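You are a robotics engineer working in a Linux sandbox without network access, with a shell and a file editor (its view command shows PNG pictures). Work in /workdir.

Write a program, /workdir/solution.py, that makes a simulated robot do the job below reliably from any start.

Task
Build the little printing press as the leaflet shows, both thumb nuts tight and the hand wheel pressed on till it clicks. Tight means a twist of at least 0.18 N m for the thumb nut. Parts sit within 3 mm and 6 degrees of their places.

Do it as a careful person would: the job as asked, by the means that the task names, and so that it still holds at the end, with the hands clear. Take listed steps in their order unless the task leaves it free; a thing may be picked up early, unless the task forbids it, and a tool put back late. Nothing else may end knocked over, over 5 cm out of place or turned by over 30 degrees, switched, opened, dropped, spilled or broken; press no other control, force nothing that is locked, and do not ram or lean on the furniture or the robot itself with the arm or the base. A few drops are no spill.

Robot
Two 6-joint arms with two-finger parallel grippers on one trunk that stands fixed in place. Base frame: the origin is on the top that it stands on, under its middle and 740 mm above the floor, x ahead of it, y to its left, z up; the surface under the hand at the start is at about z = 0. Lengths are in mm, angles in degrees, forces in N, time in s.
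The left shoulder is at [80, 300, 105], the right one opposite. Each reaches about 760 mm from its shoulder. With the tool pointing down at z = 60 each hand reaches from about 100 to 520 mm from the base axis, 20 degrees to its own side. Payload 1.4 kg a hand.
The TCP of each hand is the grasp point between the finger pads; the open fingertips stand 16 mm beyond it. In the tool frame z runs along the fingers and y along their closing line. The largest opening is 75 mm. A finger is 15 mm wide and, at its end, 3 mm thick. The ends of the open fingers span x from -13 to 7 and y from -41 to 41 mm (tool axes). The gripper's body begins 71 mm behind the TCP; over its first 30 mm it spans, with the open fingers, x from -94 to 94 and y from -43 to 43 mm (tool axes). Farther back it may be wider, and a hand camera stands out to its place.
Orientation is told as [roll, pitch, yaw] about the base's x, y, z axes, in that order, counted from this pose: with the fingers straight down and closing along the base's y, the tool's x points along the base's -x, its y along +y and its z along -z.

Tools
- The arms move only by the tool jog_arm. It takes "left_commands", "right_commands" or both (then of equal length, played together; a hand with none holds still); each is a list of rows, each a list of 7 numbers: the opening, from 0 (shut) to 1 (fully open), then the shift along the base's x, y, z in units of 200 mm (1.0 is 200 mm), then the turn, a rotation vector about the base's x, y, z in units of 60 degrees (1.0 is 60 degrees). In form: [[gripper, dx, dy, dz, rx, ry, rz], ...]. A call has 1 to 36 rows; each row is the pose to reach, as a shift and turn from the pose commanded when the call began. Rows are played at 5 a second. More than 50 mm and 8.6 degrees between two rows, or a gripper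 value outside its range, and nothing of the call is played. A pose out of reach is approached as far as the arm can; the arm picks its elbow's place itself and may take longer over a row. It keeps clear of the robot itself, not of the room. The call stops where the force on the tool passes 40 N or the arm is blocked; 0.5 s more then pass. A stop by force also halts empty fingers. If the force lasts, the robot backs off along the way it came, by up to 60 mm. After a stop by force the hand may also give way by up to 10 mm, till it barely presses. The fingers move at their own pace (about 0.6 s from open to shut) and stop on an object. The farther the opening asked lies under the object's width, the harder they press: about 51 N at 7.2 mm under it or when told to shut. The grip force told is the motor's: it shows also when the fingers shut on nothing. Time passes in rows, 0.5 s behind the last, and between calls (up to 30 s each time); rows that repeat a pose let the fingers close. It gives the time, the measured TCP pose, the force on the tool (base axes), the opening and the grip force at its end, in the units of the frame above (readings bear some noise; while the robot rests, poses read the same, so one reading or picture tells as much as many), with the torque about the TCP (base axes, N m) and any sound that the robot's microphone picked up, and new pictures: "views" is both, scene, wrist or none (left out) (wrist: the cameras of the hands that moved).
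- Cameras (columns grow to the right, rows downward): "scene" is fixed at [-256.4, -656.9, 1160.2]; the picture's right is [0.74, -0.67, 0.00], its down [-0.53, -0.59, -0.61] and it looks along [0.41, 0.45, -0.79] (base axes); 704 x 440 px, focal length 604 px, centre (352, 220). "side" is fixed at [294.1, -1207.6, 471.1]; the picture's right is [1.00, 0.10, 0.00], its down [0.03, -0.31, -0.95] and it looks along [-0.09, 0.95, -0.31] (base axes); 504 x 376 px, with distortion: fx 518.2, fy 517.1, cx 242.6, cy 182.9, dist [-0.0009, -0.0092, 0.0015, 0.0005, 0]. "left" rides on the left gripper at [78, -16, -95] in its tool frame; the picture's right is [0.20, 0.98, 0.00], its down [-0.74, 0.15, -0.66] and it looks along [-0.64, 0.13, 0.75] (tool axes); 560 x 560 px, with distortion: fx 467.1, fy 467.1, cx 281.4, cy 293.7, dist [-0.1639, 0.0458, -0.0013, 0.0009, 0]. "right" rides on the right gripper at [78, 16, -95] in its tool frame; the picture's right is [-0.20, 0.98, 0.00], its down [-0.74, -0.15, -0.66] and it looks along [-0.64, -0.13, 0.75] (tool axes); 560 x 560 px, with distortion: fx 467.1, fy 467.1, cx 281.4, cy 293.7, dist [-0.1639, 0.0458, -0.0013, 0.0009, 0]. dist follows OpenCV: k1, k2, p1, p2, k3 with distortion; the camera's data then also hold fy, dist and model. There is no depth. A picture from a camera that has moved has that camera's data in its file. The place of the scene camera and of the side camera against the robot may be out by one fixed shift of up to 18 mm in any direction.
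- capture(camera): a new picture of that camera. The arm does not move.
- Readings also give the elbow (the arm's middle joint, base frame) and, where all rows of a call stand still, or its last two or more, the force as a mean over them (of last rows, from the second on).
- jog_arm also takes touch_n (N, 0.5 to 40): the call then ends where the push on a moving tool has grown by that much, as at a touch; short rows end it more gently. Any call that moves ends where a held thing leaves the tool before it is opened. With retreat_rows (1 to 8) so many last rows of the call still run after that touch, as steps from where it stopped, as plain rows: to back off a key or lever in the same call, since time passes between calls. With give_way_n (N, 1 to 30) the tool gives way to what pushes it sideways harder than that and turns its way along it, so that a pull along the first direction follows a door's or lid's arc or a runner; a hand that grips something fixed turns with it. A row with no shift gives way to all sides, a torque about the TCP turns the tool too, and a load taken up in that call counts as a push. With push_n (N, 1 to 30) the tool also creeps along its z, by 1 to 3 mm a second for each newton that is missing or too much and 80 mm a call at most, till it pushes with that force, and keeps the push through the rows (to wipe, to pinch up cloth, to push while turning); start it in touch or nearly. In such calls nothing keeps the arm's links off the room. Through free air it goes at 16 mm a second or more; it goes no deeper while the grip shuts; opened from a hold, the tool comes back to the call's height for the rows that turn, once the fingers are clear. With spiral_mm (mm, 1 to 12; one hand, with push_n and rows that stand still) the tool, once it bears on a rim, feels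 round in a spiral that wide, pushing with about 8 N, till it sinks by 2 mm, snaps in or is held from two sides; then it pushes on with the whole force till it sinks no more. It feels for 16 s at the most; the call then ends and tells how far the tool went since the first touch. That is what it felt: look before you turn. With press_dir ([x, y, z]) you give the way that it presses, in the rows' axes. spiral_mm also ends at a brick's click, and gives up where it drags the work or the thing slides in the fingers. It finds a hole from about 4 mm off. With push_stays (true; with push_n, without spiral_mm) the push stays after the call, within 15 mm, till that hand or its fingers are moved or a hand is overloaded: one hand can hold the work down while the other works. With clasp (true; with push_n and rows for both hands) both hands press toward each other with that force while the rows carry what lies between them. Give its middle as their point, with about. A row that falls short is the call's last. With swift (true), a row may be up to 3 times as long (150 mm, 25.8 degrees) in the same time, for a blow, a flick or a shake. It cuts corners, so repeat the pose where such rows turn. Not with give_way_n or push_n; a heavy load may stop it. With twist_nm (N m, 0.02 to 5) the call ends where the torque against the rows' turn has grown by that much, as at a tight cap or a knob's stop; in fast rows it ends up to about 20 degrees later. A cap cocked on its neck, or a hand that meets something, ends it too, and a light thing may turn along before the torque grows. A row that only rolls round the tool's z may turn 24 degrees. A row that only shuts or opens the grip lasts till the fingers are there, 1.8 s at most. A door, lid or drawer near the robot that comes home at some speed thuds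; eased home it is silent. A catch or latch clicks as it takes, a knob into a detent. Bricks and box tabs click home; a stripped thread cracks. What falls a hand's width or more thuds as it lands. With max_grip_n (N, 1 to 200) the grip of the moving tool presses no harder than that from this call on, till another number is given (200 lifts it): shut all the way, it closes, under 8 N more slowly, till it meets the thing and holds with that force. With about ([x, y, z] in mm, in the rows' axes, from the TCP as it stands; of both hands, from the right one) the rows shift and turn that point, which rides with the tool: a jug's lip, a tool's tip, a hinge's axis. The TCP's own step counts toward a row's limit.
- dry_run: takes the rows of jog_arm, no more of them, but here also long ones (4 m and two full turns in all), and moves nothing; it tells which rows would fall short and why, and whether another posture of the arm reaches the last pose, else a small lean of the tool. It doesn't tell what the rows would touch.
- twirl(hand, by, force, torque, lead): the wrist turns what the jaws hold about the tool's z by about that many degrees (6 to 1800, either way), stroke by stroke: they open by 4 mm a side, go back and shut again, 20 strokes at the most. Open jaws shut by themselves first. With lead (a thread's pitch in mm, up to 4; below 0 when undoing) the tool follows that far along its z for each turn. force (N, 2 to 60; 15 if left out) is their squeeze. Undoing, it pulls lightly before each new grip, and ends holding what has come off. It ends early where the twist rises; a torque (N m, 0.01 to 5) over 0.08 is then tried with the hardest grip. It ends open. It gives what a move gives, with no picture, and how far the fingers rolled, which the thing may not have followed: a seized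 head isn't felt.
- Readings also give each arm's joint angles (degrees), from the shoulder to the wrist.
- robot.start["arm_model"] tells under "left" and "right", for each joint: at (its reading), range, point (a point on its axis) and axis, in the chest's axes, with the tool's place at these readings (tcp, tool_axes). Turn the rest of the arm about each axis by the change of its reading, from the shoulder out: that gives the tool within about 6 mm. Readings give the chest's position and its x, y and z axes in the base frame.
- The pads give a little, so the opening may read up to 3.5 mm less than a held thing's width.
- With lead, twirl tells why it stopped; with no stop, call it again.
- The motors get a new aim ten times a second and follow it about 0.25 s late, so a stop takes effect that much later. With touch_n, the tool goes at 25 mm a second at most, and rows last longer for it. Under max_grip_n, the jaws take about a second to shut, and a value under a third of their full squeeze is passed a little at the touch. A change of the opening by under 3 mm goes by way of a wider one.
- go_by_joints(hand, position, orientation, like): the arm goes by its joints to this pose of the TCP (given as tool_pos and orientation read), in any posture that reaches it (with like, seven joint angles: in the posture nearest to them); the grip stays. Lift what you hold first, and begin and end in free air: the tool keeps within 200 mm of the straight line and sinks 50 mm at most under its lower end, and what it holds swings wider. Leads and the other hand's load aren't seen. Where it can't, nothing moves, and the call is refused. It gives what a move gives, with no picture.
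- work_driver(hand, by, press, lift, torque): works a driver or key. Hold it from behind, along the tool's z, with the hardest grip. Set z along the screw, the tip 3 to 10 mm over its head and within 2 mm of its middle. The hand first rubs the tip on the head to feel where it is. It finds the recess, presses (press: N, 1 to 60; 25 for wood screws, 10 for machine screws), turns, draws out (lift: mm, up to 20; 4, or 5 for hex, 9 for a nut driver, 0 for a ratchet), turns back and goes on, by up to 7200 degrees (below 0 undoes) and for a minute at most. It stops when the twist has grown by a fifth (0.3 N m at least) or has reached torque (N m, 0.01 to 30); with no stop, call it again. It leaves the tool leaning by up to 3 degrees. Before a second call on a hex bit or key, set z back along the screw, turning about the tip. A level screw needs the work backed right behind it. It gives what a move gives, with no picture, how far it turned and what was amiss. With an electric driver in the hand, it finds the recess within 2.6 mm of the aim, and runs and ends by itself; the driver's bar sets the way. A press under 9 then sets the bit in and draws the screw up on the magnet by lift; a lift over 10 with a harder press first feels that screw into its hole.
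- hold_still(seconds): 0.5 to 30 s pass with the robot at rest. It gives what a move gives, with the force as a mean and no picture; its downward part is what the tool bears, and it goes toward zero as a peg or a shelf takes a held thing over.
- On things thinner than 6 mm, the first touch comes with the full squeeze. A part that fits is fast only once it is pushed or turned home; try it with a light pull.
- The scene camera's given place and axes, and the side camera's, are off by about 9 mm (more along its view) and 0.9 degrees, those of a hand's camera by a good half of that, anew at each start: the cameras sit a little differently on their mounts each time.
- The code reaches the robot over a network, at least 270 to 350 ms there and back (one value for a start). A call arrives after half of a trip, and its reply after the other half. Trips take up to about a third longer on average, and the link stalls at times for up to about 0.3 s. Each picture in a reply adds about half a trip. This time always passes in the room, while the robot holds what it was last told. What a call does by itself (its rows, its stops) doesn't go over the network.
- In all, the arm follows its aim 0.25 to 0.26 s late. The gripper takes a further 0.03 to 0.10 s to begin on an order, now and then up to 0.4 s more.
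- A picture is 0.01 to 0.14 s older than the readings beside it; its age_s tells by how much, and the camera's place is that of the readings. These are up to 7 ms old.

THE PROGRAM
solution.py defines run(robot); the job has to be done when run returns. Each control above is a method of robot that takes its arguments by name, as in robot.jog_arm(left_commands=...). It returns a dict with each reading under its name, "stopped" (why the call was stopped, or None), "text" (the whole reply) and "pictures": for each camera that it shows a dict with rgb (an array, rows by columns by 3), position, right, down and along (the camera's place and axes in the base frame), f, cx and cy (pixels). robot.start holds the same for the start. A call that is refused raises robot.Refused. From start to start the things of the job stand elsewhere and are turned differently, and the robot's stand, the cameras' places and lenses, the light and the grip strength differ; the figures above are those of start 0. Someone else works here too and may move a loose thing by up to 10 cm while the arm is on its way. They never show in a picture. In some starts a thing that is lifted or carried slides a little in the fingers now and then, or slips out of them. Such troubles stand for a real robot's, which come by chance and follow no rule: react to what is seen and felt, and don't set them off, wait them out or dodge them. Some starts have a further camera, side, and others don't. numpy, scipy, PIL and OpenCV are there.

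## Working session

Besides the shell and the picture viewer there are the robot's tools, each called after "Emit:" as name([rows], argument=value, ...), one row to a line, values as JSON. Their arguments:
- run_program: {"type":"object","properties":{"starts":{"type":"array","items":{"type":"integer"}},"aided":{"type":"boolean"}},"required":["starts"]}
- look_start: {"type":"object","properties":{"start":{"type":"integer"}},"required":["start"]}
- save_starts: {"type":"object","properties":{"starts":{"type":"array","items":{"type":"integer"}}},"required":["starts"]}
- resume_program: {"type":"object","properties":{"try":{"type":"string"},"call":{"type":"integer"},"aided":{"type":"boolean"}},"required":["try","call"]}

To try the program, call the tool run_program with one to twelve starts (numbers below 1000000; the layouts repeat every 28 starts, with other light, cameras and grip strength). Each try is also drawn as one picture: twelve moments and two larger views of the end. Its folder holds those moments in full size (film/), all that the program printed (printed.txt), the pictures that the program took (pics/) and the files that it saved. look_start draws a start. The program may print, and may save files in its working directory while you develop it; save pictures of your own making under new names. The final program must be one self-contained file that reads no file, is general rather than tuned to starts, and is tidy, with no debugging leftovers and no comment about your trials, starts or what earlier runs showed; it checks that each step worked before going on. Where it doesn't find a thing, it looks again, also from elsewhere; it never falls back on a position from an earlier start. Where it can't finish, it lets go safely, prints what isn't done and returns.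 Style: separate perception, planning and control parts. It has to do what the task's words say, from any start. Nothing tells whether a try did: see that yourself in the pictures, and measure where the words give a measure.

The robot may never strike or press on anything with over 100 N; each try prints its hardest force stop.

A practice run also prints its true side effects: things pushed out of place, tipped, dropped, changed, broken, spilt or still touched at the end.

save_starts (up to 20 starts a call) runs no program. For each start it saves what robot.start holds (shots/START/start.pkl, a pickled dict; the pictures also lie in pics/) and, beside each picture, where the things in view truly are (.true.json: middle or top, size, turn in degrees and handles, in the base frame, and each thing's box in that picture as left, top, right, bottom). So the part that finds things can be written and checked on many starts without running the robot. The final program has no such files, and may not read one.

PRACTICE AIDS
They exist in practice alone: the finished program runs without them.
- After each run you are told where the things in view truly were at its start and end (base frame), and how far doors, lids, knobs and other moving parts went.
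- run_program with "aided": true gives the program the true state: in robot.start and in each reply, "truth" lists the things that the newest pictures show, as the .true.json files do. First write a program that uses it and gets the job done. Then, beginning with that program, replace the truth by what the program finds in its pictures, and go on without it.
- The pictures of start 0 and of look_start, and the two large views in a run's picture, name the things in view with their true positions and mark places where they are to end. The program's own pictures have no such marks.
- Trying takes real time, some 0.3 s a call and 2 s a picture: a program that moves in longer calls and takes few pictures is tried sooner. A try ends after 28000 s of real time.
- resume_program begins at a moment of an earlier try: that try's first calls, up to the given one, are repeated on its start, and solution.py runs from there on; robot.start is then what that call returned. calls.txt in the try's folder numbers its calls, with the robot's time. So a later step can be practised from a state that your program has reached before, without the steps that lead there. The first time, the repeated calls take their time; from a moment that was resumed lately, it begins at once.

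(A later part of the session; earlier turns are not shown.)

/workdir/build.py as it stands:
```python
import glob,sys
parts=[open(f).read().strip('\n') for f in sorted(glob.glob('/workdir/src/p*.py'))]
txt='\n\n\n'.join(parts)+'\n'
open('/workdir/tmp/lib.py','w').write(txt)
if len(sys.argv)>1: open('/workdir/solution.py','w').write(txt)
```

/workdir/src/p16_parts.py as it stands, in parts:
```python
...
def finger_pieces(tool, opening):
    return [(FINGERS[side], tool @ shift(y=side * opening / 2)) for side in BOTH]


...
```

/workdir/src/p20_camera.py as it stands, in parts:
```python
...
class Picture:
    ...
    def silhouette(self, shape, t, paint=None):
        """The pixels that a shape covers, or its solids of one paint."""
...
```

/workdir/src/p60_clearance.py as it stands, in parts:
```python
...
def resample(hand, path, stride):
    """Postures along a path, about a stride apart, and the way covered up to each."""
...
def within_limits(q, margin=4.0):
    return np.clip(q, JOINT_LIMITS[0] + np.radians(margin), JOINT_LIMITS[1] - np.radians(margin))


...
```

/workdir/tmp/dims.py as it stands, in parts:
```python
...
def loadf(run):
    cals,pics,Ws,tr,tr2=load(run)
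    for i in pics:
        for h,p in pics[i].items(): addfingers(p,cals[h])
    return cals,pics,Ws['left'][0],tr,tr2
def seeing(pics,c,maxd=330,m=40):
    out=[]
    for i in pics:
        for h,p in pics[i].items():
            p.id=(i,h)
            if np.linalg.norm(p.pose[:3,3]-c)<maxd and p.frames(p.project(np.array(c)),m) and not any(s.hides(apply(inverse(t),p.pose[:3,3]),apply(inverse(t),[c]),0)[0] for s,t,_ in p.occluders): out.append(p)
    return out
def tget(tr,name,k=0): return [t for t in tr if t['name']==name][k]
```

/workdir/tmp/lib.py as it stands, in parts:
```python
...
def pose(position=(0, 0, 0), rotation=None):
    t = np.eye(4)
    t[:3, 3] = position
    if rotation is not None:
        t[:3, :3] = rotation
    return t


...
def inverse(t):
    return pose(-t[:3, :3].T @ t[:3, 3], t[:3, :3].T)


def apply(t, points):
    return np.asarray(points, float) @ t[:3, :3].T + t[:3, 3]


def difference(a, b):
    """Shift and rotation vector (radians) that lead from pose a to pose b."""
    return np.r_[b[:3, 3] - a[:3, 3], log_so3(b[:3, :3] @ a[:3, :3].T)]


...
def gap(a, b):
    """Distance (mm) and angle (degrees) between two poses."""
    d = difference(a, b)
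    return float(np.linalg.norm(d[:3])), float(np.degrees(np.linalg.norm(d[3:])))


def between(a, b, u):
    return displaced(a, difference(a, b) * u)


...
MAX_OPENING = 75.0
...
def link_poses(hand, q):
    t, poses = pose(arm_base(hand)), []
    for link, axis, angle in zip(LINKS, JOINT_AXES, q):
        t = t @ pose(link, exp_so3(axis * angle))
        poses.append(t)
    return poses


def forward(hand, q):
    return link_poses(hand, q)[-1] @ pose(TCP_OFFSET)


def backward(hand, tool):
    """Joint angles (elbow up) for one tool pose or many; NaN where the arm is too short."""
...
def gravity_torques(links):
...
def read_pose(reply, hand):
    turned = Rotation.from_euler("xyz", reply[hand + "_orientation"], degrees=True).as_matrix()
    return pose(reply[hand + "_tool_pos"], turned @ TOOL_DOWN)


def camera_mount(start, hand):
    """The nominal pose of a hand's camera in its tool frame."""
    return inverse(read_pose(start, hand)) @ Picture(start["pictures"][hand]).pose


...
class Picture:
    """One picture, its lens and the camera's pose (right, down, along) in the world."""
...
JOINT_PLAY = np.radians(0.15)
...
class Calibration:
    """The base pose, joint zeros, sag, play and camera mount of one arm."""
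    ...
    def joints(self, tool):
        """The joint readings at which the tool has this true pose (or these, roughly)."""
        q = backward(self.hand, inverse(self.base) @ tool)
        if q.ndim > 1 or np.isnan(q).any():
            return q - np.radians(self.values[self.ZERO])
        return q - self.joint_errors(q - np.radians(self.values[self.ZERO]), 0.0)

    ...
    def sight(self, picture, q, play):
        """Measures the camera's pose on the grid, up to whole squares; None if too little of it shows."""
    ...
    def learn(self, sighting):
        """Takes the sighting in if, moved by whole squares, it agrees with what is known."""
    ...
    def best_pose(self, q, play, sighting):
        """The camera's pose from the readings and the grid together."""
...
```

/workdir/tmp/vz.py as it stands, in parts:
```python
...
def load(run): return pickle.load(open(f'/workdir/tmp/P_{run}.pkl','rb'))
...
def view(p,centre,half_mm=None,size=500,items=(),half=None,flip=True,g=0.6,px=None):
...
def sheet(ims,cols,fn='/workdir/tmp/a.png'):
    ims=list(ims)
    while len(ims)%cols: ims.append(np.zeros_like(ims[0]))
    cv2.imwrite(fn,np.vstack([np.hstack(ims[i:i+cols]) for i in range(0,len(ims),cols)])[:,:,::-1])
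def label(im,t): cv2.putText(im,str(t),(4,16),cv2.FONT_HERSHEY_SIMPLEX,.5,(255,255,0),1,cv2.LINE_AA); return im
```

```bash
cd /workdir && cat src/p30_calibration.py src/p40_fitting.py src/p50_scene.py src/p60_clearance.py
```

```text
# =============================================================================
# PERCEPTION: what an arm's readings mean in the world
# =============================================================================
# The world frame lies along the board's grid, near the base frame, with z = 0 on the table.

RADIANS = np.r_[1, 1, 1, [np.pi / 180] * 3]
JOINT_PLAY = np.radians(0.15)


def carried(frame, target):
    """How shifts and turns (degrees) along the axes of a frame displace a target pose."""
    r = frame[:3, :3]
    lever = np.cross(r.T, target[:3, 3] - frame[:3, 3]).T
    return np.block([[r, lever], [np.zeros((3, 3)), r]]) * RADIANS


@dataclass
class Sighting:
    """A camera pose measured on the grid, with the joint readings that belong to it."""
    q: np.ndarray
    play: np.ndarray
    pose: np.ndarray
    noise: np.ndarray


class Calibration:
    """The base pose, joint zeros, sag, play and camera mount of one arm."""

    BASE, ZERO, SAG, PLAY, MOUNT = (slice(k, k + 6) for k in range(0, 30, 6))
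    MEAN = np.r_[0, 0, 0, 0, -0.8, 0, np.zeros(6), 0, 0.03, 0.04, 0.2, 0.4, 0, -0.14, [-0.03] * 5, np.zeros(6)]
    SPREAD = np.r_[40, 40, 2.5, 0.3, 0.5, 4, 0.01, 0.7, 0.7, 3.5, 2, 3, 0.001, 0.03, 0.03, 0.1, 0.2, 0.001,
                   0.05, [0.03] * 5, 3.5, 3.5, 9, 0.4, 0.4, 0.4]
    SCATTER = np.diag((np.r_[[0.35] * 3, [0.07] * 3] * RADIANS) ** 2)

    def __init__(self, hand, nominal_mount):
        self.hand, self.nominal_mount = hand, nominal_mount
        self.finger_sighting = None
        self.forget()

    def forget(self):
        self.values, self.covariance, self.sightings = self.MEAN.copy(), np.diag(self.SPREAD ** 2), []

    @property
    def base(self):
        foot = pose(arm_base(self.hand))
        return foot @ twist(self.values[self.BASE] * RADIANS) @ inverse(foot)

    @property
    def mount(self):
        return self.nominal_mount @ twist(self.values[self.MOUNT] * RADIANS)

    def joint_errors(self, q, play):
        torques = gravity_torques(link_poses(self.hand, q))
        return np.radians(self.values[self.ZERO] + self.values[self.SAG] * torques + self.values[self.PLAY] * play)

    def links(self, q, play=0.0):
        """The true poses of the links at the joint readings q."""
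        return self.base @ np.array(link_poses(self.hand, q + self.joint_errors(q, play)))

    def tool(self, q, play=0.0):
        return self.links(q, play)[-1] @ pose(TCP_OFFSET)

    def joints(self, tool):
        """The joint readings at which the tool has this true pose (or these, roughly)."""
        q = backward(self.hand, inverse(self.base) @ tool)
        if q.ndim > 1 or np.isnan(q).any():
            return q - np.radians(self.values[self.ZERO])
        return q - self.joint_errors(q - np.radians(self.values[self.ZERO]), 0.0)

    def camera(self, q, play):
        """The camera's pose and its slopes by the calibration's values."""
        links = self.links(q, play)
        camera = links[-1] @ pose(TCP_OFFSET) @ self.mount
        joints = np.stack([carried(link, camera)[:, 3:] @ axis for link, axis in zip(links, JOINT_AXES)], 1)
        foot = carried(pose(apply(self.base, arm_base(self.hand))), camera)
        return camera, np.hstack([foot, joints, joints * gravity_torques(links), joints * play,
                                  carried(camera, camera)])

    def refit(self, rounds=1):
        for _ in range(rounds):
            normal, pull = np.diag(self.SPREAD ** -2.0), (self.MEAN - self.values) / self.SPREAD ** 2
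            for s in self.sightings:
                camera, slopes = self.camera(s.q, s.play)
                miss, weight = difference(camera, s.pose), np.linalg.inv(s.noise + self.SCATTER)
                if len(self.sightings) > 6:
                    weight = weight / (1 + miss @ weight @ miss / 40)
                normal += slopes.T @ weight @ slopes
                pull += slopes.T @ weight @ miss
            if self.finger_sighting is not None:
                mount, weight = self.finger_sighting
                slopes = carried(self.mount, self.mount)
                normal[self.MOUNT, self.MOUNT] += slopes.T @ weight @ slopes
                pull[self.MOUNT] += slopes.T @ weight @ difference(self.mount, mount)
            self.covariance = np.linalg.inv(normal)
            self.values = self.values + self.covariance @ pull

    def sight(self, picture, q, play):
        """Measures the camera's pose on the grid, up to whole squares; None if too little of it shows."""
        camera, slopes = self.camera(q, play)
        doubt = np.sqrt(np.diag(slopes @ self.covariance @ slopes.T))
        found = locate_on_grid(grid_line_points(picture), shift(z=-BOARD_TOP) @ camera, doubt[:3].max() > 3)
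        if found is None:
            return None
        return Sighting(q, play, shift(z=BOARD_TOP) @ found[0], np.linalg.inv(found[1] + 1e-6 * np.eye(6)))

    def learn(self, sighting):
        """Takes the sighting in if, moved by whole squares, it agrees with what is known."""
        camera, slopes = self.camera(sighting.q, sighting.play)
        weight = np.linalg.inv(slopes @ self.covariance @ slopes.T + sighting.noise + self.SCATTER)
        nearest = np.round((camera - sighting.pose)[:2, 3] / GRID_PITCH)
        options = [shift(*(nearest + step) * GRID_PITCH) @ sighting.pose
                   for step in itertools.product((-1, 0, 1), repeat=2)]
        surprise = [difference(camera, t) @ weight @ difference(camera, t) for t in options]
        if min(surprise) > 60:
            return False
        sighting.pose = options[int(np.argmin(surprise))]
        self.sightings = self.sightings[:16] + self.sightings[16:][-40:] + [sighting]
        self.refit(3 if len(self.sightings) < 6 else 1)
        return True

    def learn_afresh(self, sightings):
        """Starts from the one sighting that most of the others agree with."""
        def start_from(first):
            self.forget()
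            return sum(self.learn(s) for s in sorted(sightings, key=lambda s: np.abs(s.q - first.q).sum()))

        counts = []
        for first in sightings:
            counts.append(start_from(first))
            if counts[-1] >= 0.8 * len(sightings):
                return
        if counts:
            start_from(sightings[int(np.argmax(counts))])

    def move_world(self, squares):
        for s in self.sightings:
            s.pose = shift(*squares * GRID_PITCH) @ s.pose
        self.values[:2] += squares * GRID_PITCH
        self.refit(2)

    def best_pose(self, q, play, sighting):
        """The camera's pose from the readings and the grid together."""
        camera = self.camera(q, play)[0]
        if not any(sighting is s for s in self.sightings):
            return camera
        gain = self.SCATTER @ np.linalg.inv(self.SCATTER + sighting.noise)
        return displaced(camera, gain @ difference(camera, sighting.pose))


def tie_together(left, right, start):
    """Shifts the right arm's world by whole squares so that both arms agree on it."""
    read = [read_pose(start, c.hand) for c in (left, right)]
    true = [c.tool(backward(c.hand, t))[:3, 3] for c, t in zip((left, right), read)]
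    yaw = (left.values[5] + right.values[5]) / 2
    expected = true[0] + apply(turn(Z, yaw), read[1][:3, 3] - read[0][:3, 3])
    right.move_world(np.round((expected - true[1])[:2] / GRID_PITCH))
# =============================================================================
# PERCEPTION: fitting solid models to the edges in pictures
# =============================================================================

@dataclass
class Outline:
    """The points of a model's edges that a picture should show."""
    index: np.ndarray
    points: np.ndarray
    pixels: np.ndarray
    normal: np.ndarray
    slopes: np.ndarray
    contour: np.ndarray


def outline(shape, t, picture, index=None):
    """The visible edge points of a shape at pose t, and how its shift and turn move them across the edge."""
    eye = apply(inverse(t), picture.pose[:3, 3])
    chosen = index
    if index is None:
        view = unit(eye - shape.points)
        f1, f2 = (view * shape.n1).sum(1), (view * shape.n2).sum(1)
        chosen = np.flatnonzero((f1 * f2 < 0) | (shape.crease & (np.minimum(f1, f2) > 0)))
    points, tangent, n1, n2 = shape.points[chosen], shape.tangent[chosen], shape.n1[chosen], shape.n2[chosen]
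    view = unit(eye - points)
    contour = (view * n1).sum(1) * (view * n2).sum(1) < 0
    across = unit(np.cross(tangent, view))
    across *= np.where((across * (n1 + n2)).sum(1) < 0, -1.0, 1.0)[:, None]
    rounded = np.where(contour[:, None], across, unit(n1 + n2)) - (n1 + n2) / (1 + (n1 * n2).sum(1))[:, None]
    world = apply(t, points + shape.bevel[chosen, None] * rounded)
    across, tangent = across @ t[:3, :3].T, tangent @ t[:3, :3].T
    pixels, ahead, aside = picture.project(np.stack([world, world + 0.1 * tangent, world + 0.1 * across]))
    normal = unit((ahead - pixels) @ [[0, 1], [-1, 0]])
    scale = ((aside - pixels) * normal).sum(1) * 10
    normal, scale = normal * np.sign(scale)[:, None], np.abs(scale)
    keep = np.arange(len(chosen))
    if index is None:
        keep = keep[picture.frames(pixels, 4) & (np.abs((view * shape.tangent[chosen]).sum(1)) < 0.97)]
        keep = keep[~shape.hides(eye, points[keep], -0.15)]
        for other, place, swell in picture.occluders:
            if other is not shape or gap(place, t)[0] > 15:
                local = inverse(place)
                keep = keep[~other.hides(apply(local, picture.pose[:3, 3]), apply(local, world[keep]), swell)]
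    slopes = np.c_[across, np.cross(world - t[:3, 3], across)] * scale[:, None]
    return Outline(chosen[keep], world[keep], pixels[keep], normal[keep], slopes[keep], contour[keep])


def edge_peaks(picture, line, reach):
    """The three clearest edges across each outline point: their offsets (pixels) and strengths (0 to 1)."""
    step = 0.5 if reach < 5 else 1.0
    offsets = np.arange(-reach - 1.5 * step, reach + 2 * step, step)
    across = line.pixels[:, None] + offsets[:, None] * line.normal[:, None]
    along = (line.normal @ [[0, 1], [-1, 0]])[:, None]
    profile = sum(sample(picture.smooth, across + d * along) for d in (-1.5, 0, 1.5)) / 3
    change = np.diff(profile, axis=1) / step
    grey = change.mean(2, keepdims=True)
    level = profile.mean((1, 2))[:, None] + 20
    strength = np.sqrt(grey[..., 0] ** 2 + 3 * ((change - grey) ** 2).sum(2)) / level
    before, here, after = strength[:, :-2], strength[:, 1:-1], strength[:, 2:]
    place = (offsets[1:-2] + step / 2) + step * (after - before) / np.maximum(2 * (2 * here - before - after), 1e-9)
    clear = np.where((here > before) & (here >= after), np.maximum(here - 0.008, 0), 0)
    best = np.argsort(-clear, axis=1)[:, :3]
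    clear = np.take_along_axis(clear, best, 1)
    worth = clear / (clear + 0.015) * np.sqrt(clear / (clear[:, :1] + 1e-9))
    return np.where(clear > 0, np.take_along_axis(place, best, 1), 0.0), worth


@dataclass
class Fit:
    """A fitted pose, the share of its outline that the pictures bear out, and its information."""
    pose: np.ndarray
    score: float = 0.0
    support: int = 0
    information: np.ndarray = None

    def doubt(self):
        """Standard deviations of the shift (mm) and the turn (degrees)."""
        return np.sqrt(np.diag(np.linalg.inv(self.information))) / RADIANS


def fit_shape(shape, guess, pictures, spread, reaches=(10, 6, 3, 2), expected=None):
    """Fits a shape's pose to the pictures.

    spread holds the standard deviations (mm, degrees, in the shape's own axes) of the
    pose about the expected one, which is the guess unless it is given.
    """
    expected = guess if expected is None else expected
    axes = np.kron(np.eye(2), expected[:3, :3])
    prior = axes @ np.diag((np.asarray(spread, float) * RADIANS) ** -2.0) @ axes.T
    t, result = guess, Fit(guess, information=prior)
    for reach in reaches:
        lines = [(p, outline(shape, t, p)) for p in pictures]
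        lines = [(p, line) for p, line in lines if len(line.index) > 3]
        if not lines:
            return Fit(t, information=prior)
        offsets, worth = (np.vstack(a) for a in zip(*[edge_peaks(p, line, reach) for p, line in lines]))
        slopes = np.vstack([line.slopes for _, line in lines])
        trust = np.concatenate([np.where(line.contour, 1.0, 0.4) for _, line in lines])
        density = min(1.0, 150 * len(lines) / len(slopes))
        step, pull = np.zeros(6), prior @ difference(t, expected)
        for width in reach * np.array([0.8, 0.6, 0.45, 0.35, 0.3]):
            miss = offsets - (slopes @ step)[:, None]
            chance = worth * np.exp(-0.5 * (miss / width) ** 2)
            chance *= (trust / (chance.sum(1) + 0.25))[:, None] * density / (0.3 + width) ** 2
            information = (slopes.T * chance.sum(1)) @ slopes + prior
            step = np.linalg.solve(information, slopes.T @ (chance * offsets).sum(1) + pull)
        t = displaced(t, step)
        borne = (worth * np.exp(-0.5 * ((offsets - (slopes @ step)[:, None]) / 0.9) ** 2)).max(1)
        result = Fit(t, float(borne @ trust / trust.sum()), len(slopes), information)
    return result
# =============================================================================
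# PERCEPTION: the scene
# =============================================================================

@dataclass(eq=False)
class Thing:
    """One part, where it was last seen, and the seat in the frame that it has been built into."""
    kind: Kind
    pose: np.ndarray
    seat: np.ndarray = None

    @property
    def middle(self):
        return apply(self.pose, self.kind.middle)


class Scene:
    """The parts and what stands around them."""

    def __init__(self):
        self.things, self.fixtures = [], []
        self.board = np.array([[-np.inf] * 2, [np.inf] * 2])

    @property
    def frame(self):
        return next(t for t in self.things if t.kind is FRAME)

    def built(self):
        return [t for t in self.things if t.seat is not None]

    def move_frame(self, t):
        carry = t @ inverse(self.frame.pose)
        for thing in [self.frame] + self.built():
            thing.pose = carry @ thing.pose

    def inside_board(self, points):
        """How far points lie within the board's edge (below 0 outside)."""
        xy = np.asarray(points)[..., :2]
        return np.minimum(xy - self.board[0], self.board[1] - xy).min(-1)

    def ground(self, points):
        return np.where(self.inside_board(points) > 0, BOARD_TOP, 0.0)

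    def obstacles(self, without=()):
        return self.fixtures + [(t.kind.shape, t.pose) for t in self.things if t not in without]
# =============================================================================
# PLANNING: clearance, paths and viewpoints
# =============================================================================

FAR = 30.0
STUD_RADIUS = 3.0


class Obstacles:
    """Placed shapes to keep clear of, with the ground under them if a scene is given."""

    def __init__(self, pieces, scene=None):
        self.scene, self.pieces = scene, [(shape, inverse(t)) for shape, t in pieces]
        corners = [apply(t, shape.corners) for shape, t in pieces]
        self.low = np.array([c.min(0) for c in corners]).reshape(-1, 3)
        self.high = np.array([c.max(0) for c in corners]).reshape(-1, 3)

    def from_points(self, points, limit=FAR):
        """The least distance of the points from any obstacle, up to a limit."""
        low, high = points.min(0), points.max(0)
        if self.scene is not None and low[2] < limit + BOARD_TOP:
            beside = np.maximum(-self.scene.inside_board(points), points[:, 2] - BOARD_TOP)
            limit = min(limit, low[2], beside.min())
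        for k in np.flatnonzero(np.maximum(self.low - high, low - self.high).max(1) < max(limit, 0)):
            shape, into = self.pieces[k]
            local = apply(into, points)
            local = local[np.maximum(shape.low - local, local - shape.high).max(1) < max(limit, 0)]
            if len(local):
                limit = min(limit, shape.distances(local).min())
        return float(limit)

    def from_pieces(self, pieces, limit=FAR):
        """The same for placed shapes; one with a coarse skin keeps a little more distance."""
        for shape, t in pieces:
            slack = max(0.0, 0.6 * shape.grain - STUD_RADIUS)
            limit = self.from_points(apply(t, shape.skin), limit + slack) - slack
        return limit

    def hide(self, eye, points):
        hidden = np.zeros(len(points), bool)
        for shape, into in self.pieces:
            hidden |= shape.hides(apply(into, eye), apply(into, points), 0.0)
        return hidden


def arm_pieces(arm, q):
    """The placed shapes of a whole arm."""
    links = arm.calibration.links(q)
    pieces = [(ARM_LINKS[k], links[k]) for k in ARM_LINKS] + hand_pieces(links[-1] @ pose(TCP_OFFSET), arm.opening)
    return pieces + [(ARM_FOOT, arm.calibration.base @ pose(arm_base(arm.hand)))]


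class Room:
    """What one arm has to keep clear of: the scene, the other arm and its own shoulder."""

    def __init__(self, arm, scene, without=(), other_q=None):
        self.arm = arm
        other = arm_pieces(arm.other, arm.other.q if other_q is None else other_q)
        own_foot = (ARM_FOOT, arm.calibration.base @ pose(arm_base(arm.hand)))
        self.obstacles = Obstacles(scene.obstacles(without) + other + [own_foot], scene)

    def clearance(self, q, opening, load=None, limit=FAR):
        """The least distance of the arm, its hand and a load (shape, pose in the tool) from anything."""
        if joint_margin(q) < 0.5:
            return -FAR
        links = self.arm.calibration.links(q)
        tool = links[-1] @ pose(TCP_OFFSET)
        pieces = hand_pieces(tool, opening) + ([(load[0], tool @ load[1])] if load else [])
        balls = np.vstack([apply(links[k], ARM_BALLS[k]) for k in ARM_BALLS])
        limit = self.obstacles.from_points(balls, limit + ARM_BALL_RADIUS) - ARM_BALL_RADIUS
        return Obstacles([(ARM_LINKS[1], links[1])]).from_pieces(pieces, self.obstacles.from_pieces(pieces, limit))

    def passable(self, path, opening, load, margin):
        """Whether a path keeps the margin, or near its ends as much of it as they have."""
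        ends = [self.clearance(q, opening, load, margin) for q in (path[0], path[-1])]
        steps, lengths = resample(self.arm.hand, path, 14.0)
        for k in np.argsort(np.abs(np.arange(len(steps)) % 4 - 1.5), kind="stable"):
            needed = min(margin, ends[0] - 1 + 0.2 * lengths[k], ends[1] - 1 + 0.2 * (lengths[-1] - lengths[k]))
            if self.clearance(steps[k], opening, load, margin) < needed:
                return False
        return True


def sweep(hand, a, b):
    """Roughly how far the farthest point of the hand travels between two postures."""
    distance, angle = gap(forward(hand, a), forward(hand, b))
    return distance + 2.2 * angle


def resample(hand, path, stride):
    """Postures along a path, about a stride apart, and the way covered up to each."""
    steps, lengths = [path[0]], [0.0]
    for a, b in zip(path, path[1:]):
        length = sweep(hand, a, (a + b) / 2) + sweep(hand, (a + b) / 2, b)
        count = int(length / stride) + 1
        steps += [a + (b - a) * k / count for k in range(1, count + 1)]
        lengths += list(lengths[-1] + length * np.arange(1, count + 1) / count)
    return np.array(steps), np.array(lengths)


def within_limits(q, margin=4.0):
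    return np.clip(q, JOINT_LIMITS[0] + np.radians(margin), JOINT_LIMITS[1] - np.radians(margin))


def raised(hand, q, height):
    """The posture with the tool lifted to a height; it leans and draws in as far as it has to."""
    tool = forward(hand, q)
    inward = np.r_[unit((arm_base(hand) - tool[:3, 3])[:2]), 0]
    for draw in range(0, 300, 25):
        higher = backward(hand, pose(max(0.0, height - tool[2, 3]) * Z + draw * inward) @ tool)
        if not np.isnan(higher).any() and joint_margin(within_limits(higher)) > 1:
            return within_limits(higher)
    return q


def plan_path(room, start, goal, opening, load=None):
    """Postures that lead from start to goal without touching anything, or None."""
    hand, rng = room.arm.hand, np.random.default_rng(0)
    paths = [[start, goal]] + [[start, raised(hand, start, z), raised(hand, goal, z), goal]
                               for z in (120, 170, 210, 260, 320)]
    for _ in range(25):
        middle = within_limits((start + goal) / 2 + rng.normal(0, 0.3, 6))
        z = rng.uniform(150, 300)
        paths.append([start, raised(hand, start, z), raised(hand, middle, z), raised(hand, goal, z), goal])
    for margin, count in ((22, 6), (12, 16), (5, len(paths))):
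        for path in paths[:count]:
            if room.passable(path, opening, load, margin):
                return path
    return None


def reach_cost(arm, tools):
    """For many tool poses at once: inf out of reach, else the more the nearer a joint is to its limit."""
    margin = joint_margin(arm.calibration.joints(tools))
    into = inverse(arm.calibration.base)
    for corner in ((85, 0, -100), (-80, 0, -85)):
        points = apply(into, tools[..., :3, :3] @ corner + tools[..., :3, 3])
        cramped = np.linalg.norm(points[..., :2] - arm_base(arm.hand)[:2], axis=-1) < 65
        margin = np.where(cramped, -1.0, margin)
    return np.where(margin > 2.5, 5 / np.maximum(margin, 2.5), np.inf)


def shifted(tools, vectors):
    """Many poses, each moved by a vector."""
    moved = np.array(tools)
    moved[..., :3, 3] += vectors
    return moved


@lru_cache(maxsize=None)
def tool_orientations():
    leans = [np.eye(3)] + [turn(apply(turn(Z, a), X), lean)[:3, :3]
                           for lean in (12, 25, 38, 52) for a in range(0, 360, 30)]
    return np.array([lean @ turn(Z, yaw)[:3, :3] @ TOOL_DOWN for lean in leans for yaw in range(0, 360, 15)])


def plan_views(room, point, distances, direction=Z, shun=(), lowest=0.0, see=None):
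    """Postures, the best first, from which the hand's camera shows a point clear of the fingers.

    The camera should lie toward direction from the point and away from the directions in shun;
    the TCP stays above lowest; most of the points in see must be in plain sight.
    """
    arm, mount = room.arm, room.arm.calibration.mount
    rotations = np.tile(tool_orientations(), (len(distances), 1, 1))
    ranges = np.repeat(distances, len(tool_orientations()))
    toward_camera = -rotations @ mount[:3, :3] @ unit((0, -0.24, 1))
    tools = np.tile(np.eye(4), (len(rotations), 1, 1))
    tools[:, :3, :3], tools[:, :3, 3] = rotations, point + toward_camera * ranges[:, None] - rotations @ mount[:3, 3]
    postures = arm.calibration.joints(tools)
    cost = reach_cost(arm, tools) + 6 * (1 - toward_camera @ unit(direction)) + (ranges - distances[0]) / 100
    cost += 0.25 * np.nan_to_num(np.abs(postures - arm.q).sum(1))
    for earlier in shun:
        cost += 4 * np.exp((toward_camera @ unit(earlier) - 1) / 0.12)
    cost[(tools[:, 2, 3] < lowest) | (toward_camera[:, 2] < 0.3)] = np.inf
    for k in np.argsort(cost)[:min(400, np.isfinite(cost).sum())]:
        if see is None or room.obstacles.hide(apply(tools[k], mount[:3, 3]), see).mean() < 0.3:
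            if room.clearance(postures[k], MAX_OPENING, limit=16) > 15:
                yield postures[k], float(cost[k])
```

```bash
cd /workdir && cat solution.py; echo ----; cat tmp/ex2.py; echo ----; cat tmp/vz.py; echo ----; cat tmp/c1.py; echo ----; cat tmp/c2.py; echo ----; cat tmp/dims.py; ls runs runs/012* 
```

```text
import sys; sys.path.insert(0,'/workdir/tmp')
from ex2 import *
def run(robot):
    a=D(robot); h='right'; out=[]
    a.goq('go',{h:backward(h,pose([365,-190,60],TOOL_DOWN))})
    def j(tag,rows,**k):
        r=robot.jog_arm(right_commands=[[0,x/200,y/200,z/200,0,0,0] for x,y,z in rows],**k); out.append((tag,rows[-1],{k:v for k,v in r.items() if k not in('truth','pictures')})); return r
    for i in range(10): j('zero',[(0,0,0)])
    for i in range(10): j('zero3',[(0,0,0)]*3)
    for i in range(12): j('tiny',[(0,0,.05)])
    for i in range(12): j('step',[(0,0,-1)])
    for i in range(12): j('stephold',[(0,0,1)]*3)
    for i in range(12): j('steptouch',[(0,0,-1)],touch_n=5)
    for i in range(12): j('big',[(0,0,(1 if i%2==0 else -1)*k*4) for k in range(1,6)])
    for n in (2,4,8):
        j('touch%d'%n,[(0,0,-k*2) for k in range(1,21)],touch_n=n)
        j('after',[(0,0,0)]*3); j('up',[(0,0,10)]*2)
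    j('push',[(0,0,0)]*10,push_n=8); j('after',[(0,0,0)]*3)
    j('spiral',[(0,0,0)]*3,push_n=10,spiral_mm=2); j('after',[(0,0,0)]*3); j('up',[(0,0,10)]*2)
    j('down',[(0,0,-10)]*2)
    for i in range(10): j('press',[(0,0,-1)]*3)
    j('up',[(0,0,20)]*2)
    pickle.dump(out,open('log.pkl','wb'))
----
import sys,pickle; sys.path.insert(0,'/workdir/tmp')
from lib import *
class D:
    def __init__(s,robot):
        s.r=robot; s.last=robot.start; s.log=[('start',robot.start,None)]
        s.cmd={h:read_pose(s.last,h) for h in SIDES}; s.g={h:1. for h in SIDES}
    def goq(s,tag,Q,hold=1,**kw):
        q0={h:backward(h,s.cmd[h]) for h in Q}; n=1
        while True:
            P={h:[forward(h,q0[h]+(Q[h]-q0[h])*i/n) for i in range(n+1)] for h in Q}
            if all(gap(a,b)[0]<40 and gap(a,b)[1]<8 for h in Q for a,b in zip(P[h],P[h][1:])): break
            n+=1
        rows={h+'_commands':[[s.g[h]]+(difference(s.cmd[h],T)/np.r_[[200]*3,[np.pi/3]*3]).tolist() for T in P[h][1:]+[P[h][-1]]*hold] for h in Q}
        r=s.r.jog_arm(**rows,**kw); s.last=r
        for h in Q: s.cmd[h]=P[h][-1]
        if r['stopped'] or any('reach' in k for k in r):
            print('RESYNC',r['stopped'],[v for k,v in r.items() if 'reach' in k]); s.cmd={h:read_pose(r,h) for h in SIDES}
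        s.log.append((tag,r,{h:np.array(Q[h]) for h in Q})); return r
    def save(s): pickle.dump(s.log,open('log.pkl','wb'))
----
import sys,pickle,time; sys.path.insert(0,'/workdir/tmp')
from lib import *
np.set_printoptions(precision=2,suppress=True,linewidth=200)
def load(run): return pickle.load(open(f'/workdir/tmp/P_{run}.pkl','rb'))
def bright(im,g=0.6): return (255*(im/255.)**g).astype(np.uint8)
def view(p,centre,half_mm=None,size=500,items=(),half=None,flip=True,g=0.6,px=None):
    u,v=p.project(np.array(centre,float)) if px is None else px
    if half is None: half=half_mm*467/np.linalg.norm(np.array(centre)-p.pose[:3,3])
    s=size/2/half*(-1 if flip else 1)
    M=np.array([[s,0,size/2-s*u],[0,s,size/2-s*v]])
    im=cv2.warpAffine(bright(p.rgb,g),M,(size,size),flags=cv2.INTER_CUBIC)
    for shape,t in items:
        o=outline(shape,t,p)
        for (a,b),c in zip(o.pixels@M[:,:2].T+M[:,2],o.contour):
            cv2.circle(im,(int(a*16),int(b*16)),14,(255,0,255) if c else (0,255,0),-1,cv2.LINE_AA,4)
    return im
def sheet(ims,cols,fn='/workdir/tmp/a.png'):
    ims=list(ims)
    while len(ims)%cols: ims.append(np.zeros_like(ims[0]))
    cv2.imwrite(fn,np.vstack([np.hstack(ims[i:i+cols]) for i in range(0,len(ims),cols)])[:,:,::-1])
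def label(im,t): cv2.putText(im,str(t),(4,16),cv2.FONT_HERSHEY_SIMPLEX,.5,(255,255,0),1,cv2.LINE_AA); return im
----
import sys,pickle,time; sys.path.insert(0,'/workdir/tmp')
from lib import *
np.set_printoptions(precision=2,suppress=True,linewidth=200)
def calibrate(L,first=8,verbose=False):
    """L: list of (tag,reply,...). returns cals, {index:{hand:Picture}}"""
    st=L[0][1]; cals={}; pics={}
    for h in SIDES:
        c=cals[h]=Calibration(h,camera_mount(st,h)); prev=None; play=np.zeros(6); items=[]
        for i,e in enumerate(L):
            r=e[1]
            if h+'_tool_pos' in r:
                q=backward(h,read_pose(r,h))
                if prev is not None: play=np.clip(play+(q-prev)/JOINT_PLAY,-1,1)
                prev=q
            if h in r.get('pictures',{}):
                p=Picture(r['pictures'][h]); p.q=backward(h,p.pose@inverse(c.nominal_mount)); p.play=play.copy(); p.opening=r.get(h+'_opening'); p.hand=h; p.tag=e[0]; items.append((i,p))
        for i,p in items[:first]: p.s=c.sight(p,p.q,p.play)
        c.learn_afresh([p.s for i,p in items[:first] if p.s])
        for i,p in items:
            if not any(getattr(p,'s',None) is s for s in c.sightings):
                p.s=c.sight(p,p.q,p.play)
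                if p.s:
                    ok=c.learn(p.s)
                    if not ok and verbose: print('  rej',h,i,difference(c.camera(p.q,p.play)[0],p.s.pose)/RADIANS)
        c.items=items
        if verbose: print(h,len(items),'sighted',sum(p.s is not None for i,p in items),'kept',len(c.sightings))
    if all(len(c.sightings)>2 for c in cals.values()): tie_together(cals['left'],cals['right'],st)
    for h,c in cals.items():
        c.refit(2)
        for i,p in c.items: p.pose=c.best_pose(p.q,p.play,p.s); pics.setdefault(i,{})[h]=p
    return cals,pics
def truth_to_world(cal,st):
    b=[t for t in st['truth'] if t['name']=='grey work board'][0]
    B=shift(*b['centre'][:2],0)@turn(Z,b['yaw']+90)@shift(15.3,0,0)
    t=read_pose(st,cal.hand); d=cal.tool(backward(cal.hand,t))[:3,3]-apply(inverse(B),t[:3,3])
    k=np.round(d[:2]/50)*50
    return shift(*k)@inverse(B), d-np.r_[k,0]
if __name__=='__main__':
  for s in (0,10,20,34):
    L=pickle.load(open(f'runs/011_start{s}/log.pkl','rb')); t0=time.time()
    cals,pics=calibrate(L,verbose=True)
    for h,c in cals.items():
        W,d=truth_to_world(c,L[0][1]); print(s,h,'W',W[:2,3],round(heading(W),1),'tcp err',d,'base',c.values[:6],'zero',c.values[6:12],'mount',c.values[24:])
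    print(time.time()-t0)
----
from c1 import *
for run in ('006_start1','007_start13','011_start0','011_start10','011_start20','011_start34'):
    L=pickle.load(open(f'runs/{run}/log.pkl','rb'))
    if L[0][0]!='start':
        st=pickle.load(open('shots/%s/start.pkl'%run.split('start')[1],'rb')); st['truth']=pickle.load(open('tmp/T.pkl','rb'))[int(run.split('start')[1])%28]; L=[('start',st)]+L
    cals,pics=calibrate(L,first=12,verbose=True)
    Ws={h:truth_to_world(c,L[0][1]) for h,c in cals.items()}
    print(run,{h:(w[0][:2,3],w[1]) for h,w in Ws.items()})
    for i in pics:
        for p in pics[i].values(): p.s=None; p.__dict__.pop("smooth",None)
    for c in cals.values(): c.items=None
    pickle.dump((cals,pics,Ws,L[0][1]['truth'],L[-1][1].get('truth')),open(f'tmp/P_{run}.pkl','wb'))
----
from vz import *
from scipy.spatial import cKDTree
def fit_dims(make,P,inst,free,spread=(3,3,1,1,1,3),reaches=(10,8,6,4,3,2,2,2),sig=2.):
    """inst: list of [pose,pictures]; P dict"""
    P=dict(P); P0=dict(P); n=len(free)
    for reach in reaches:
        S=make(**P); key=lambda s:np.c_[s.points,(s.n1+s.n2)*8,s.owner*50]
        D=[]
        for k in free:
            S2=make(**{**P,k:P[k]+.05}); j=cKDTree(key(S2)).query(key(S))[1]
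            d=(S2.points[j]-S.points); d-=S.tangent*(d*S.tangent).sum(1)[:,None]; d[np.linalg.norm(d,axis=1)>.3]=0
            D.append((d/.05,(S2.bevel[j]-S.bevel)/.05))
        N=n+6*len(inst); rows=[];offs=[];wor=[];tr=[]
        for ii,(t,pics,*rest) in enumerate(inst):
            for p in pics:
                o=outline(S,t,p)
                if len(o.index)<4: continue
                of,w=edge_peaks(p,o,reach); J=np.zeros((len(of),N)); J[:,n+6*ii:n+6*ii+6]=o.slopes
                i=o.index; m=unit(o.slopes[:,:3])@t[:3,:3]; nn=S.n1[i]+S.n2[i]
                rd=np.where(o.contour[:,None],m,unit(nn))-nn/(1+(S.n1[i]*S.n2[i]).sum(1))[:,None]
                for c,(d,db) in enumerate(D): J[:,c]=(((d[i]+db[i,None]*rd)@t[:3,:3].T)*o.slopes[:,:3]).sum(1)
                rows.append(J);offs.append(of);wor.append(w);tr.append(np.where(o.contour,1,.4))
        J=np.vstack(rows);of=np.vstack(offs);w=np.vstack(wor);tr=np.concatenate(tr)
        pr=np.r_[[sig**-2]*n,np.concatenate([(np.array(r[2] if len(r)>2 else spread)*RADIANS)**-2. for r in inst])]; x=np.zeros(N)
        pull=np.r_[[(P0[k]-P[k])/sig**2 for k in free],np.zeros(N-n)]
        for width in reach*np.array([.8,.6,.45,.35,.3]):
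            ch=w*np.exp(-.5*((of-(J@x)[:,None])/width)**2); ch*=(tr/(ch.sum(1)+.25))[:,None]/(.3+width)**2*.4
            H=(J.T*ch.sum(1))@J+np.diag(pr); x=np.linalg.solve(H,J.T@(ch*of).sum(1)+pull)
        for c,k in enumerate(free): P[k]+=x[c]
        for ii,r in enumerate(inst): r[0]=displaced(r[0],x[n+6*ii:n+6*ii+6])
    sd=np.sqrt(np.diag(np.linalg.inv(H)))
    sc=((w*np.exp(-.5*((of-(J@x)[:,None])/.9)**2)).max(1)@tr)/tr.sum()
    print('score %.2f'%sc,' '.join(f'{k}={P[k]:.2f}({sd[c]:.2f})' for c,k in enumerate(free)))
    return P
def finger0(): return Shape([Solid([(7,0,16),(-8,0,16),(7,3,16),(-8,3,16),(7,0,-66),(7,26,-54),(7,26,-66),(-55,0,-35),(-55,17,-35),(-80,0,-66),(-80,26,-66)])])
FS=finger0(); FS2=Shape([Solid(s.corners*[1,-1,1]) for s in FS.solids])
def addfingers(p,cal):
    tool=p.pose@inverse(cal.mount); w=(p.opening or 75)/2
    p.occluders=[(FS,tool@shift(y=w),1.5),(FS2,tool@shift(y=-w),1.5)]
def loadf(run):
    cals,pics,Ws,tr,tr2=load(run)
    for i in pics:
        for h,p in pics[i].items(): addfingers(p,cals[h])
    return cals,pics,Ws['left'][0],tr,tr2
def seeing(pics,c,maxd=330,m=40):
    out=[]
    for i in pics:
        for h,p in pics[i].items():
            p.id=(i,h)
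            if np.linalg.norm(p.pose[:3,3]-c)<maxd and p.frames(p.project(np.array(c)),m) and not any(s.hides(apply(inverse(t),p.pose[:3,3]),apply(inverse(t),[c]),0)[0] for s,t,_ in p.occluders): out.append(p)
    return out
def tget(tr,name,k=0): return [t for t in tr if t['name']==name][k]
runs:
003_start0
004_start1
005_start6
006_start1
007_start13
008_start1
009_start1
010_start23
011_start0
011_start10
011_start20
011_start34
012_start18

runs/012_start18:
calls.txt
film
film.png
log.pkl
pics
printed.txt
solution.py
```

View /workdir/start0/pics/000_scene.png

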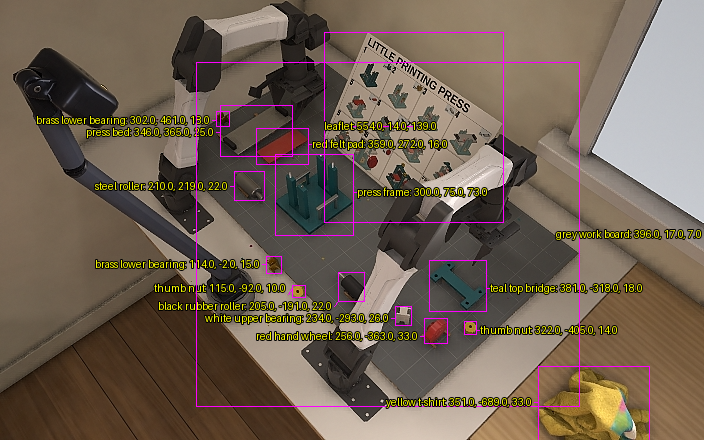

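```bash
cd /workdir && df -h . | tail -1 && cat > src/p70_arm.py <<'EOF'
# =============================================================================
# CONTROL: one arm
# =============================================================================

ROW_UNITS = np.r_[[200.0] * 3, [np.pi / 3] * 3]
ROWS_PER_CALL = 36
JOINT_FRICTION = np.radians([0.15, 0.05, 0.3, 0.3, 0.25, 0.2])
SHOULDER_FRICTION_PER_NM = np.radians(0.025)
SLACK_SPAN = np.radians(0.04)


class Setback(Exception):
    """A step went wrong in a way that a new attempt may mend."""


@dataclass
class Load:
    """A held thing, its pose in the tool frame, and the grasp that it was taken with."""
    thing: Thing
    pose: np.ndarray
    grasp: "Grasp"
    width: float


def timed(hand, path, speed):
    """One posture per row along a path, with a soft start and end; speed 1 is near the rows' limit."""
    steps = resample(hand, path, 8.0)[0]
    tools = [forward(hand, q) for q in steps]
    effort = np.cumsum([0] + [max(d / 40, a / 6.8, 1e-6) for d, a in map(gap, tools, tools[1:])]) / speed
    count = int(effort[-1]) + 1
    ramp = min(3, count)
    pace = np.convolve(np.ones(count), np.ones(ramp))
    return np.array([np.interp(np.cumsum(pace) / pace.sum() * effort[-1], effort, joint) for joint in steps.T]).T


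class Arm:
    """Moves one arm in world coordinates and takes its pictures.

    The joints are soft, so the arm tells apart where it is (q) and where it would come
    to rest if it touched nothing (rest). Friction is fed forward along each joint's last way.
    """

    def __init__(self, robot, hand):
        self.robot, self.hand, self.other, self.load = robot, hand, None, None
        self.calibration = Calibration(hand, camera_mount(robot.start, hand))
        self.q = self.rest = backward(hand, read_pose(robot.start, hand))
        self.slack, self.play, self.grip = np.zeros(6), np.zeros(6), 1.0
        self.read(robot.start)

    @property
    def tool(self):
        return self.calibration.tool(self.q, self.play)

    @property
    def aim(self):
        return self.calibration.tool(self.rest)

    @property
    def carried(self):
        return self.load and (self.load.thing.kind.shape, self.load.pose)

    def read(self, reply):
        q = backward(self.hand, read_pose(reply, self.hand))
        self.q, self.play = q, np.clip(self.play + (q - self.q) / JOINT_PLAY, -1, 1)
        self.opening, self.force = reply[self.hand + "_opening"], np.array(reply[self.hand + "_contact_force"])

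    def relax(self):
        """Takes the arm to be at rest where it is, as it is after a stop."""
        self.rest, self.slack = self.q, np.zeros(6)

    def command(self, q, slack):
        friction = JOINT_FRICTION.copy()
        friction[1] += SHOULDER_FRICTION_PER_NM * abs(gravity_torques(link_poses(self.hand, q))[1])
        return forward(self.hand, q + friction * slack)

    def jog(self, rows, **options):
        reply = self.robot.jog_arm(**{self.hand + "_commands": rows}, **options)
        self.read(reply)
        self.other.read(reply)
        return reply

    def follow(self, postures, touching=False, **options):
        """Plays one row for each posture. If the hand may end in touch, its rest is the last of them."""
        postures = list(postures)
        while postures:
            origin, rows = self.command(self.rest, self.slack), []
            while postures and len(rows) < ROWS_PER_CALL and (not rows or np.linalg.norm(rows[-1][4:]) < 2.6):
                q = postures.pop(0)
                self.rest, self.slack = q, np.clip(self.slack + (q - self.rest) / SLACK_SPAN, -1, 1)
                rows.append([self.grip, *(difference(origin, self.command(q, self.slack)) / ROW_UNITS).tolist()])
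            try:
                reply = self.jog(rows, **options)
            except self.robot.Refused as refusal:
                self.relax()
                raise Setback(f"the {self.hand} arm's move was refused: {refusal}")
            trouble = reply["stopped"] or next((key for key in reply if "out of reach" in key), None)
            if trouble:
                self.relax()
                raise Setback(f"the {self.hand} arm stopped: {trouble}")
        if not touching:
            self.rest = self.q

    def travel(self, path, speed=1.0):
        self.follow([*timed(self.hand, [self.rest, *path[1:]], speed), path[-1]])

    def postures_along(self, tools):
        """Postures on straight lines from the present aim through these tool poses."""
        path, before = [self.rest], self.aim
        for tool in tools:
            distance, angle = gap(before, tool)
            count = int((distance + 2 * angle) / 10) + 1
            path += [self.calibration.joints(between(before, tool, k / count)) for k in range(1, count + 1)]
            before = tool
        if np.isnan(path).any():
            raise Setback(f"the {self.hand} arm is too short for a move")
        return [self.rest] + [within_limits(q, 0.3) for q in path[1:]]

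    def line(self, *tools, speed=0.3, touching=False, **options):
        path = self.postures_along(tools)
        self.follow([*timed(self.hand, path, speed), path[-1]], touching, **options)

    def miss(self, tool, point):
        """How far a point that rides with the tool is from where it should be, and the tool's angle."""
        return float(np.linalg.norm(apply(self.tool, point) - apply(tool, point))), gap(self.tool, tool)[1]

    def settle(self, tool, tolerance=0.6, point=(0, 0, 10), tries=5):
        """Corrects the pose in free air until the readings show it within the tolerance."""
        for _ in range(tries):
            distance, angle = self.miss(tool, point)
            if distance < tolerance and angle < max(0.7, tolerance):
                return
            self.line(tool)

    def set_opening(self, opening):
        self.grip = float(np.clip(opening / MAX_OPENING, 0, 1))
        self.jog([[self.grip, 0, 0, 0, 0, 0, 0]] * 3)

    def capture(self):
        """A picture placed by the readings alone, with the hand's own fingers and load blocked out."""
        picture = Picture(self.robot.capture(camera=self.hand)["pictures"][self.hand])
        picture.pose = self.tool @ self.calibration.mount
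        picture.held = finger_pieces(np.eye(4), self.opening) + ([self.carried] if self.load else [])
        covered = sum(picture.silhouette(shape, self.tool @ t) for shape, t in picture.held)
        picture.blocked = cv2.dilate(covered, np.ones((17, 17), np.uint8)) > 0
        picture.q, picture.play = self.q, self.play
        picture.sighting = self.calibration.sight(picture, self.q, self.play)
        return picture

    def look(self):
        """A picture placed by the readings and the grid."""
        picture = self.capture()
        if picture.sighting is not None:
            self.calibration.learn(picture.sighting)
        self.place(picture)
        return picture

    def place(self, picture):
        picture.pose = self.calibration.best_pose(picture.q, picture.play, picture.sighting)
        picture.tool = picture.pose @ inverse(self.calibration.mount)
        picture.occluders = [(shape, picture.tool @ t, 1.0) for shape, t in picture.held]
EOF
python3 build.py && python3 - <<'EOF'
import sys; sys.path.insert(0,'/workdir/tmp')
import time; t=time.time()
from lib import *
print(time.time()-t)
import pickle
T=pickle.load(open('/workdir/tmp/T.pkl','rb'))
for i in range(28):
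    f=[t for t in T[i] if t['name']=='press frame'][0]; b=[t for t in T[i] if t['name']=='grey work board'][0]; d=[t for t in T[i] if t['name']=='press bed']
    print(i,'frame',np.round(f['centre']),round(f['yaw']),'rL',round(np.hypot(f['centre'][0]-60,f['centre'][1]-300)),'rR',round(np.hypot(f['centre'][0]-60,f['centre'][1]+300)),'board',np.round(b['centre'][:2]),'bed',[(np.round(x['centre']),round(x['yaw']),x.get('tilt')) for x in d])
print(T[0][0])
EOF
```

```text
/dev/vda        252G  2.4G   79G   3% /
1.7379496097564697
0 frame [300.  75.  73.] -180 rL 329 rR 445 board [396.  17.] bed [(array([346., 365.,  25.]), 92, 0)]
1 frame [211. 137.  73.] 179 rL 222 rR 462 board [459. 121.] bed [(array([355., 529.,  23.]), -143, 7)]
2 frame [366. 300.  73.] -172 rL 306 rR 674 board [396. 258.] bed [(array([430., 610.,  22.]), -128, 3)]
3 frame [300. 125.  73.] 142 rL 297 rR 488 board [430. 104.] bed [(array([370., 495.,  24.]), 140, 4)]
4 frame [414. 222.  73.] 64 rL 362 rR 631 board [476. 131.] bed [(array([377., 519.,  25.]), -79, 0)]
5 frame [404. 198.  73.] 97 rL 359 rR 605 board [431. 189.] bed [(array([377., 572.,  23.]), -130, 4)]
6 frame [165. 122.  73.] 110 rL 207 rR 435 board [392. 133.] bed [(array([368., 565.,  22.]), 155, 6)]
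7 frame [320. 105.  73.] 12 rL 325 rR 481 board [473.  98.] bed [(array([398., 519.,  22.]), 66, 3)]
8 frame [386. 177.  73.] -56 rL 348 rR 578 board [473. 148.] bed [(array([319., 541.,  24.]), 62, 4)]
9 frame [321. 254.  73.] 19 rL 265 rR 612 board [404. 293.] bed [(array([190., 636.,  21.]), 120, 4)]
10 frame [307.  89.  73.] 153 rL 325 rR 461 board [434.  67.] bed [(array([328., 495.,  21.]), 43, 6)]
11 frame [294. 201.  73.] 58 rL 254 rR 553 board [479. 173.] bed [(array([479., 498.,  24.]), 88, 9)]
12 frame [228. 183.  73.] -160 rL 205 rR 511 board [473. 141.] bed [(array([265., 496.,  21.]), 103, 4)]
13 frame [189. 179.  73.] 76 rL 177 rR 496 board [453. 177.] bed [(array([283., 566.,  24.]), -50, 4)]
14 frame [400. 186.  73.] -62 rL 359 rR 593 board [448. 136.] bed [(array([381., 509.,  25.]), -92, 0)]
15 frame [404. 189.  73.] 77 rL 361 rR 598 board [460. 198.] bed [(array([458., 610.,  23.]), 13, 9)]
16 frame [174. 188.  73.] 177 rL 160 rR 501 board [435. 184.] bed [(array([404., 614.,  22.]), 30, 6)]
17 frame [329. 161.  73.] -94 rL 303 rR 534 board [439. 153.] bed [(array([456., 595.,  21.]), -143, 7)]
18 frame [351.  56.  73.] -92 rL 380 rR 460 board [461.  52.] bed [(array([313., 420.,  24.]), 129, 4)]
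19 frame [380.  81.  73.] 16 rL 388 rR 498 board [423. 198.] bed [(array([316., 611.,  22.]), 167, 6)]
20 frame [201.  69.  73.] 9 rL 271 rR 395 board [425.  83.] bed [(array([323., 493.,  23.]), 36, 7)]
21 frame [224. 163.  73.] -41 rL 214 rR 491 board [443. 183.] bed [(array([358., 582.,  25.]), 98, 0)]
22 frame [387. 204.  73.] -77 rL 341 rR 601 board [429. 135.] bed [(array([295., 587.,  20.]), -29, 5)]
23 frame [413.  69.  73.] 16 rL 422 rR 511 board [473. 148.] bed [(array([266., 496.,  21.]), -95, 4)]
24 frame [411. 142.  73.] 104 rL 385 rR 564 board [445. 176.] bed [(array([295., 614.,  21.]), -15, 6)]
25 frame [361.   9.  73.] 166 rL 419 rR 431 board [422. 110.] bed [(array([369., 541.,  17.]), -24, 0)]
26 frame [213. 183.  73.] -34 rL 193 rR 507 board [473. 198.] bed [(array([374., 606.,  22.]), -15, 5)]
27 frame [359. 134.  73.] 91 rL 342 rR 527 board [448. 171.] bed [(array([405., 615.,  20.]), -168, 5)]
{'name': 'press frame', 'centre': [300.0, 75.0, 73.0], 'size': [140.0, 130.0, 134.0], 'yaw': -180.0, 'tilt': 0, 'foot_top_z': [6.0, 140.0], 'box': [275, 154, 353, 235]}
```

```bash
cd /workdir && python3 -c "import numpy,scipy;print(numpy.__version__,scipy.__version__)" && cat > tmp/v6.py <<'EOF'
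from dims import *
cals,pics,W,tr,tr2=loadf('007_start13')
ims=[]
for name in ('steel roller','black rubber roller','red felt pad','teal top bridge','red hand wheel','press bed'):
    c=apply(W,tget(tr,name)['centre']); ps=seeing(pics,c,400,90)
    ps.sort(key=lambda p:np.linalg.norm(p.pose[:3,3]-c))
    for p in (ps[0],ps[len(ps)//2]): ims.append(label(view(p,c,110,380),name))
sheet(ims,4)
EOF
cd tmp && python3 v6.py
```

```text
2.3.5 1.16.1
```

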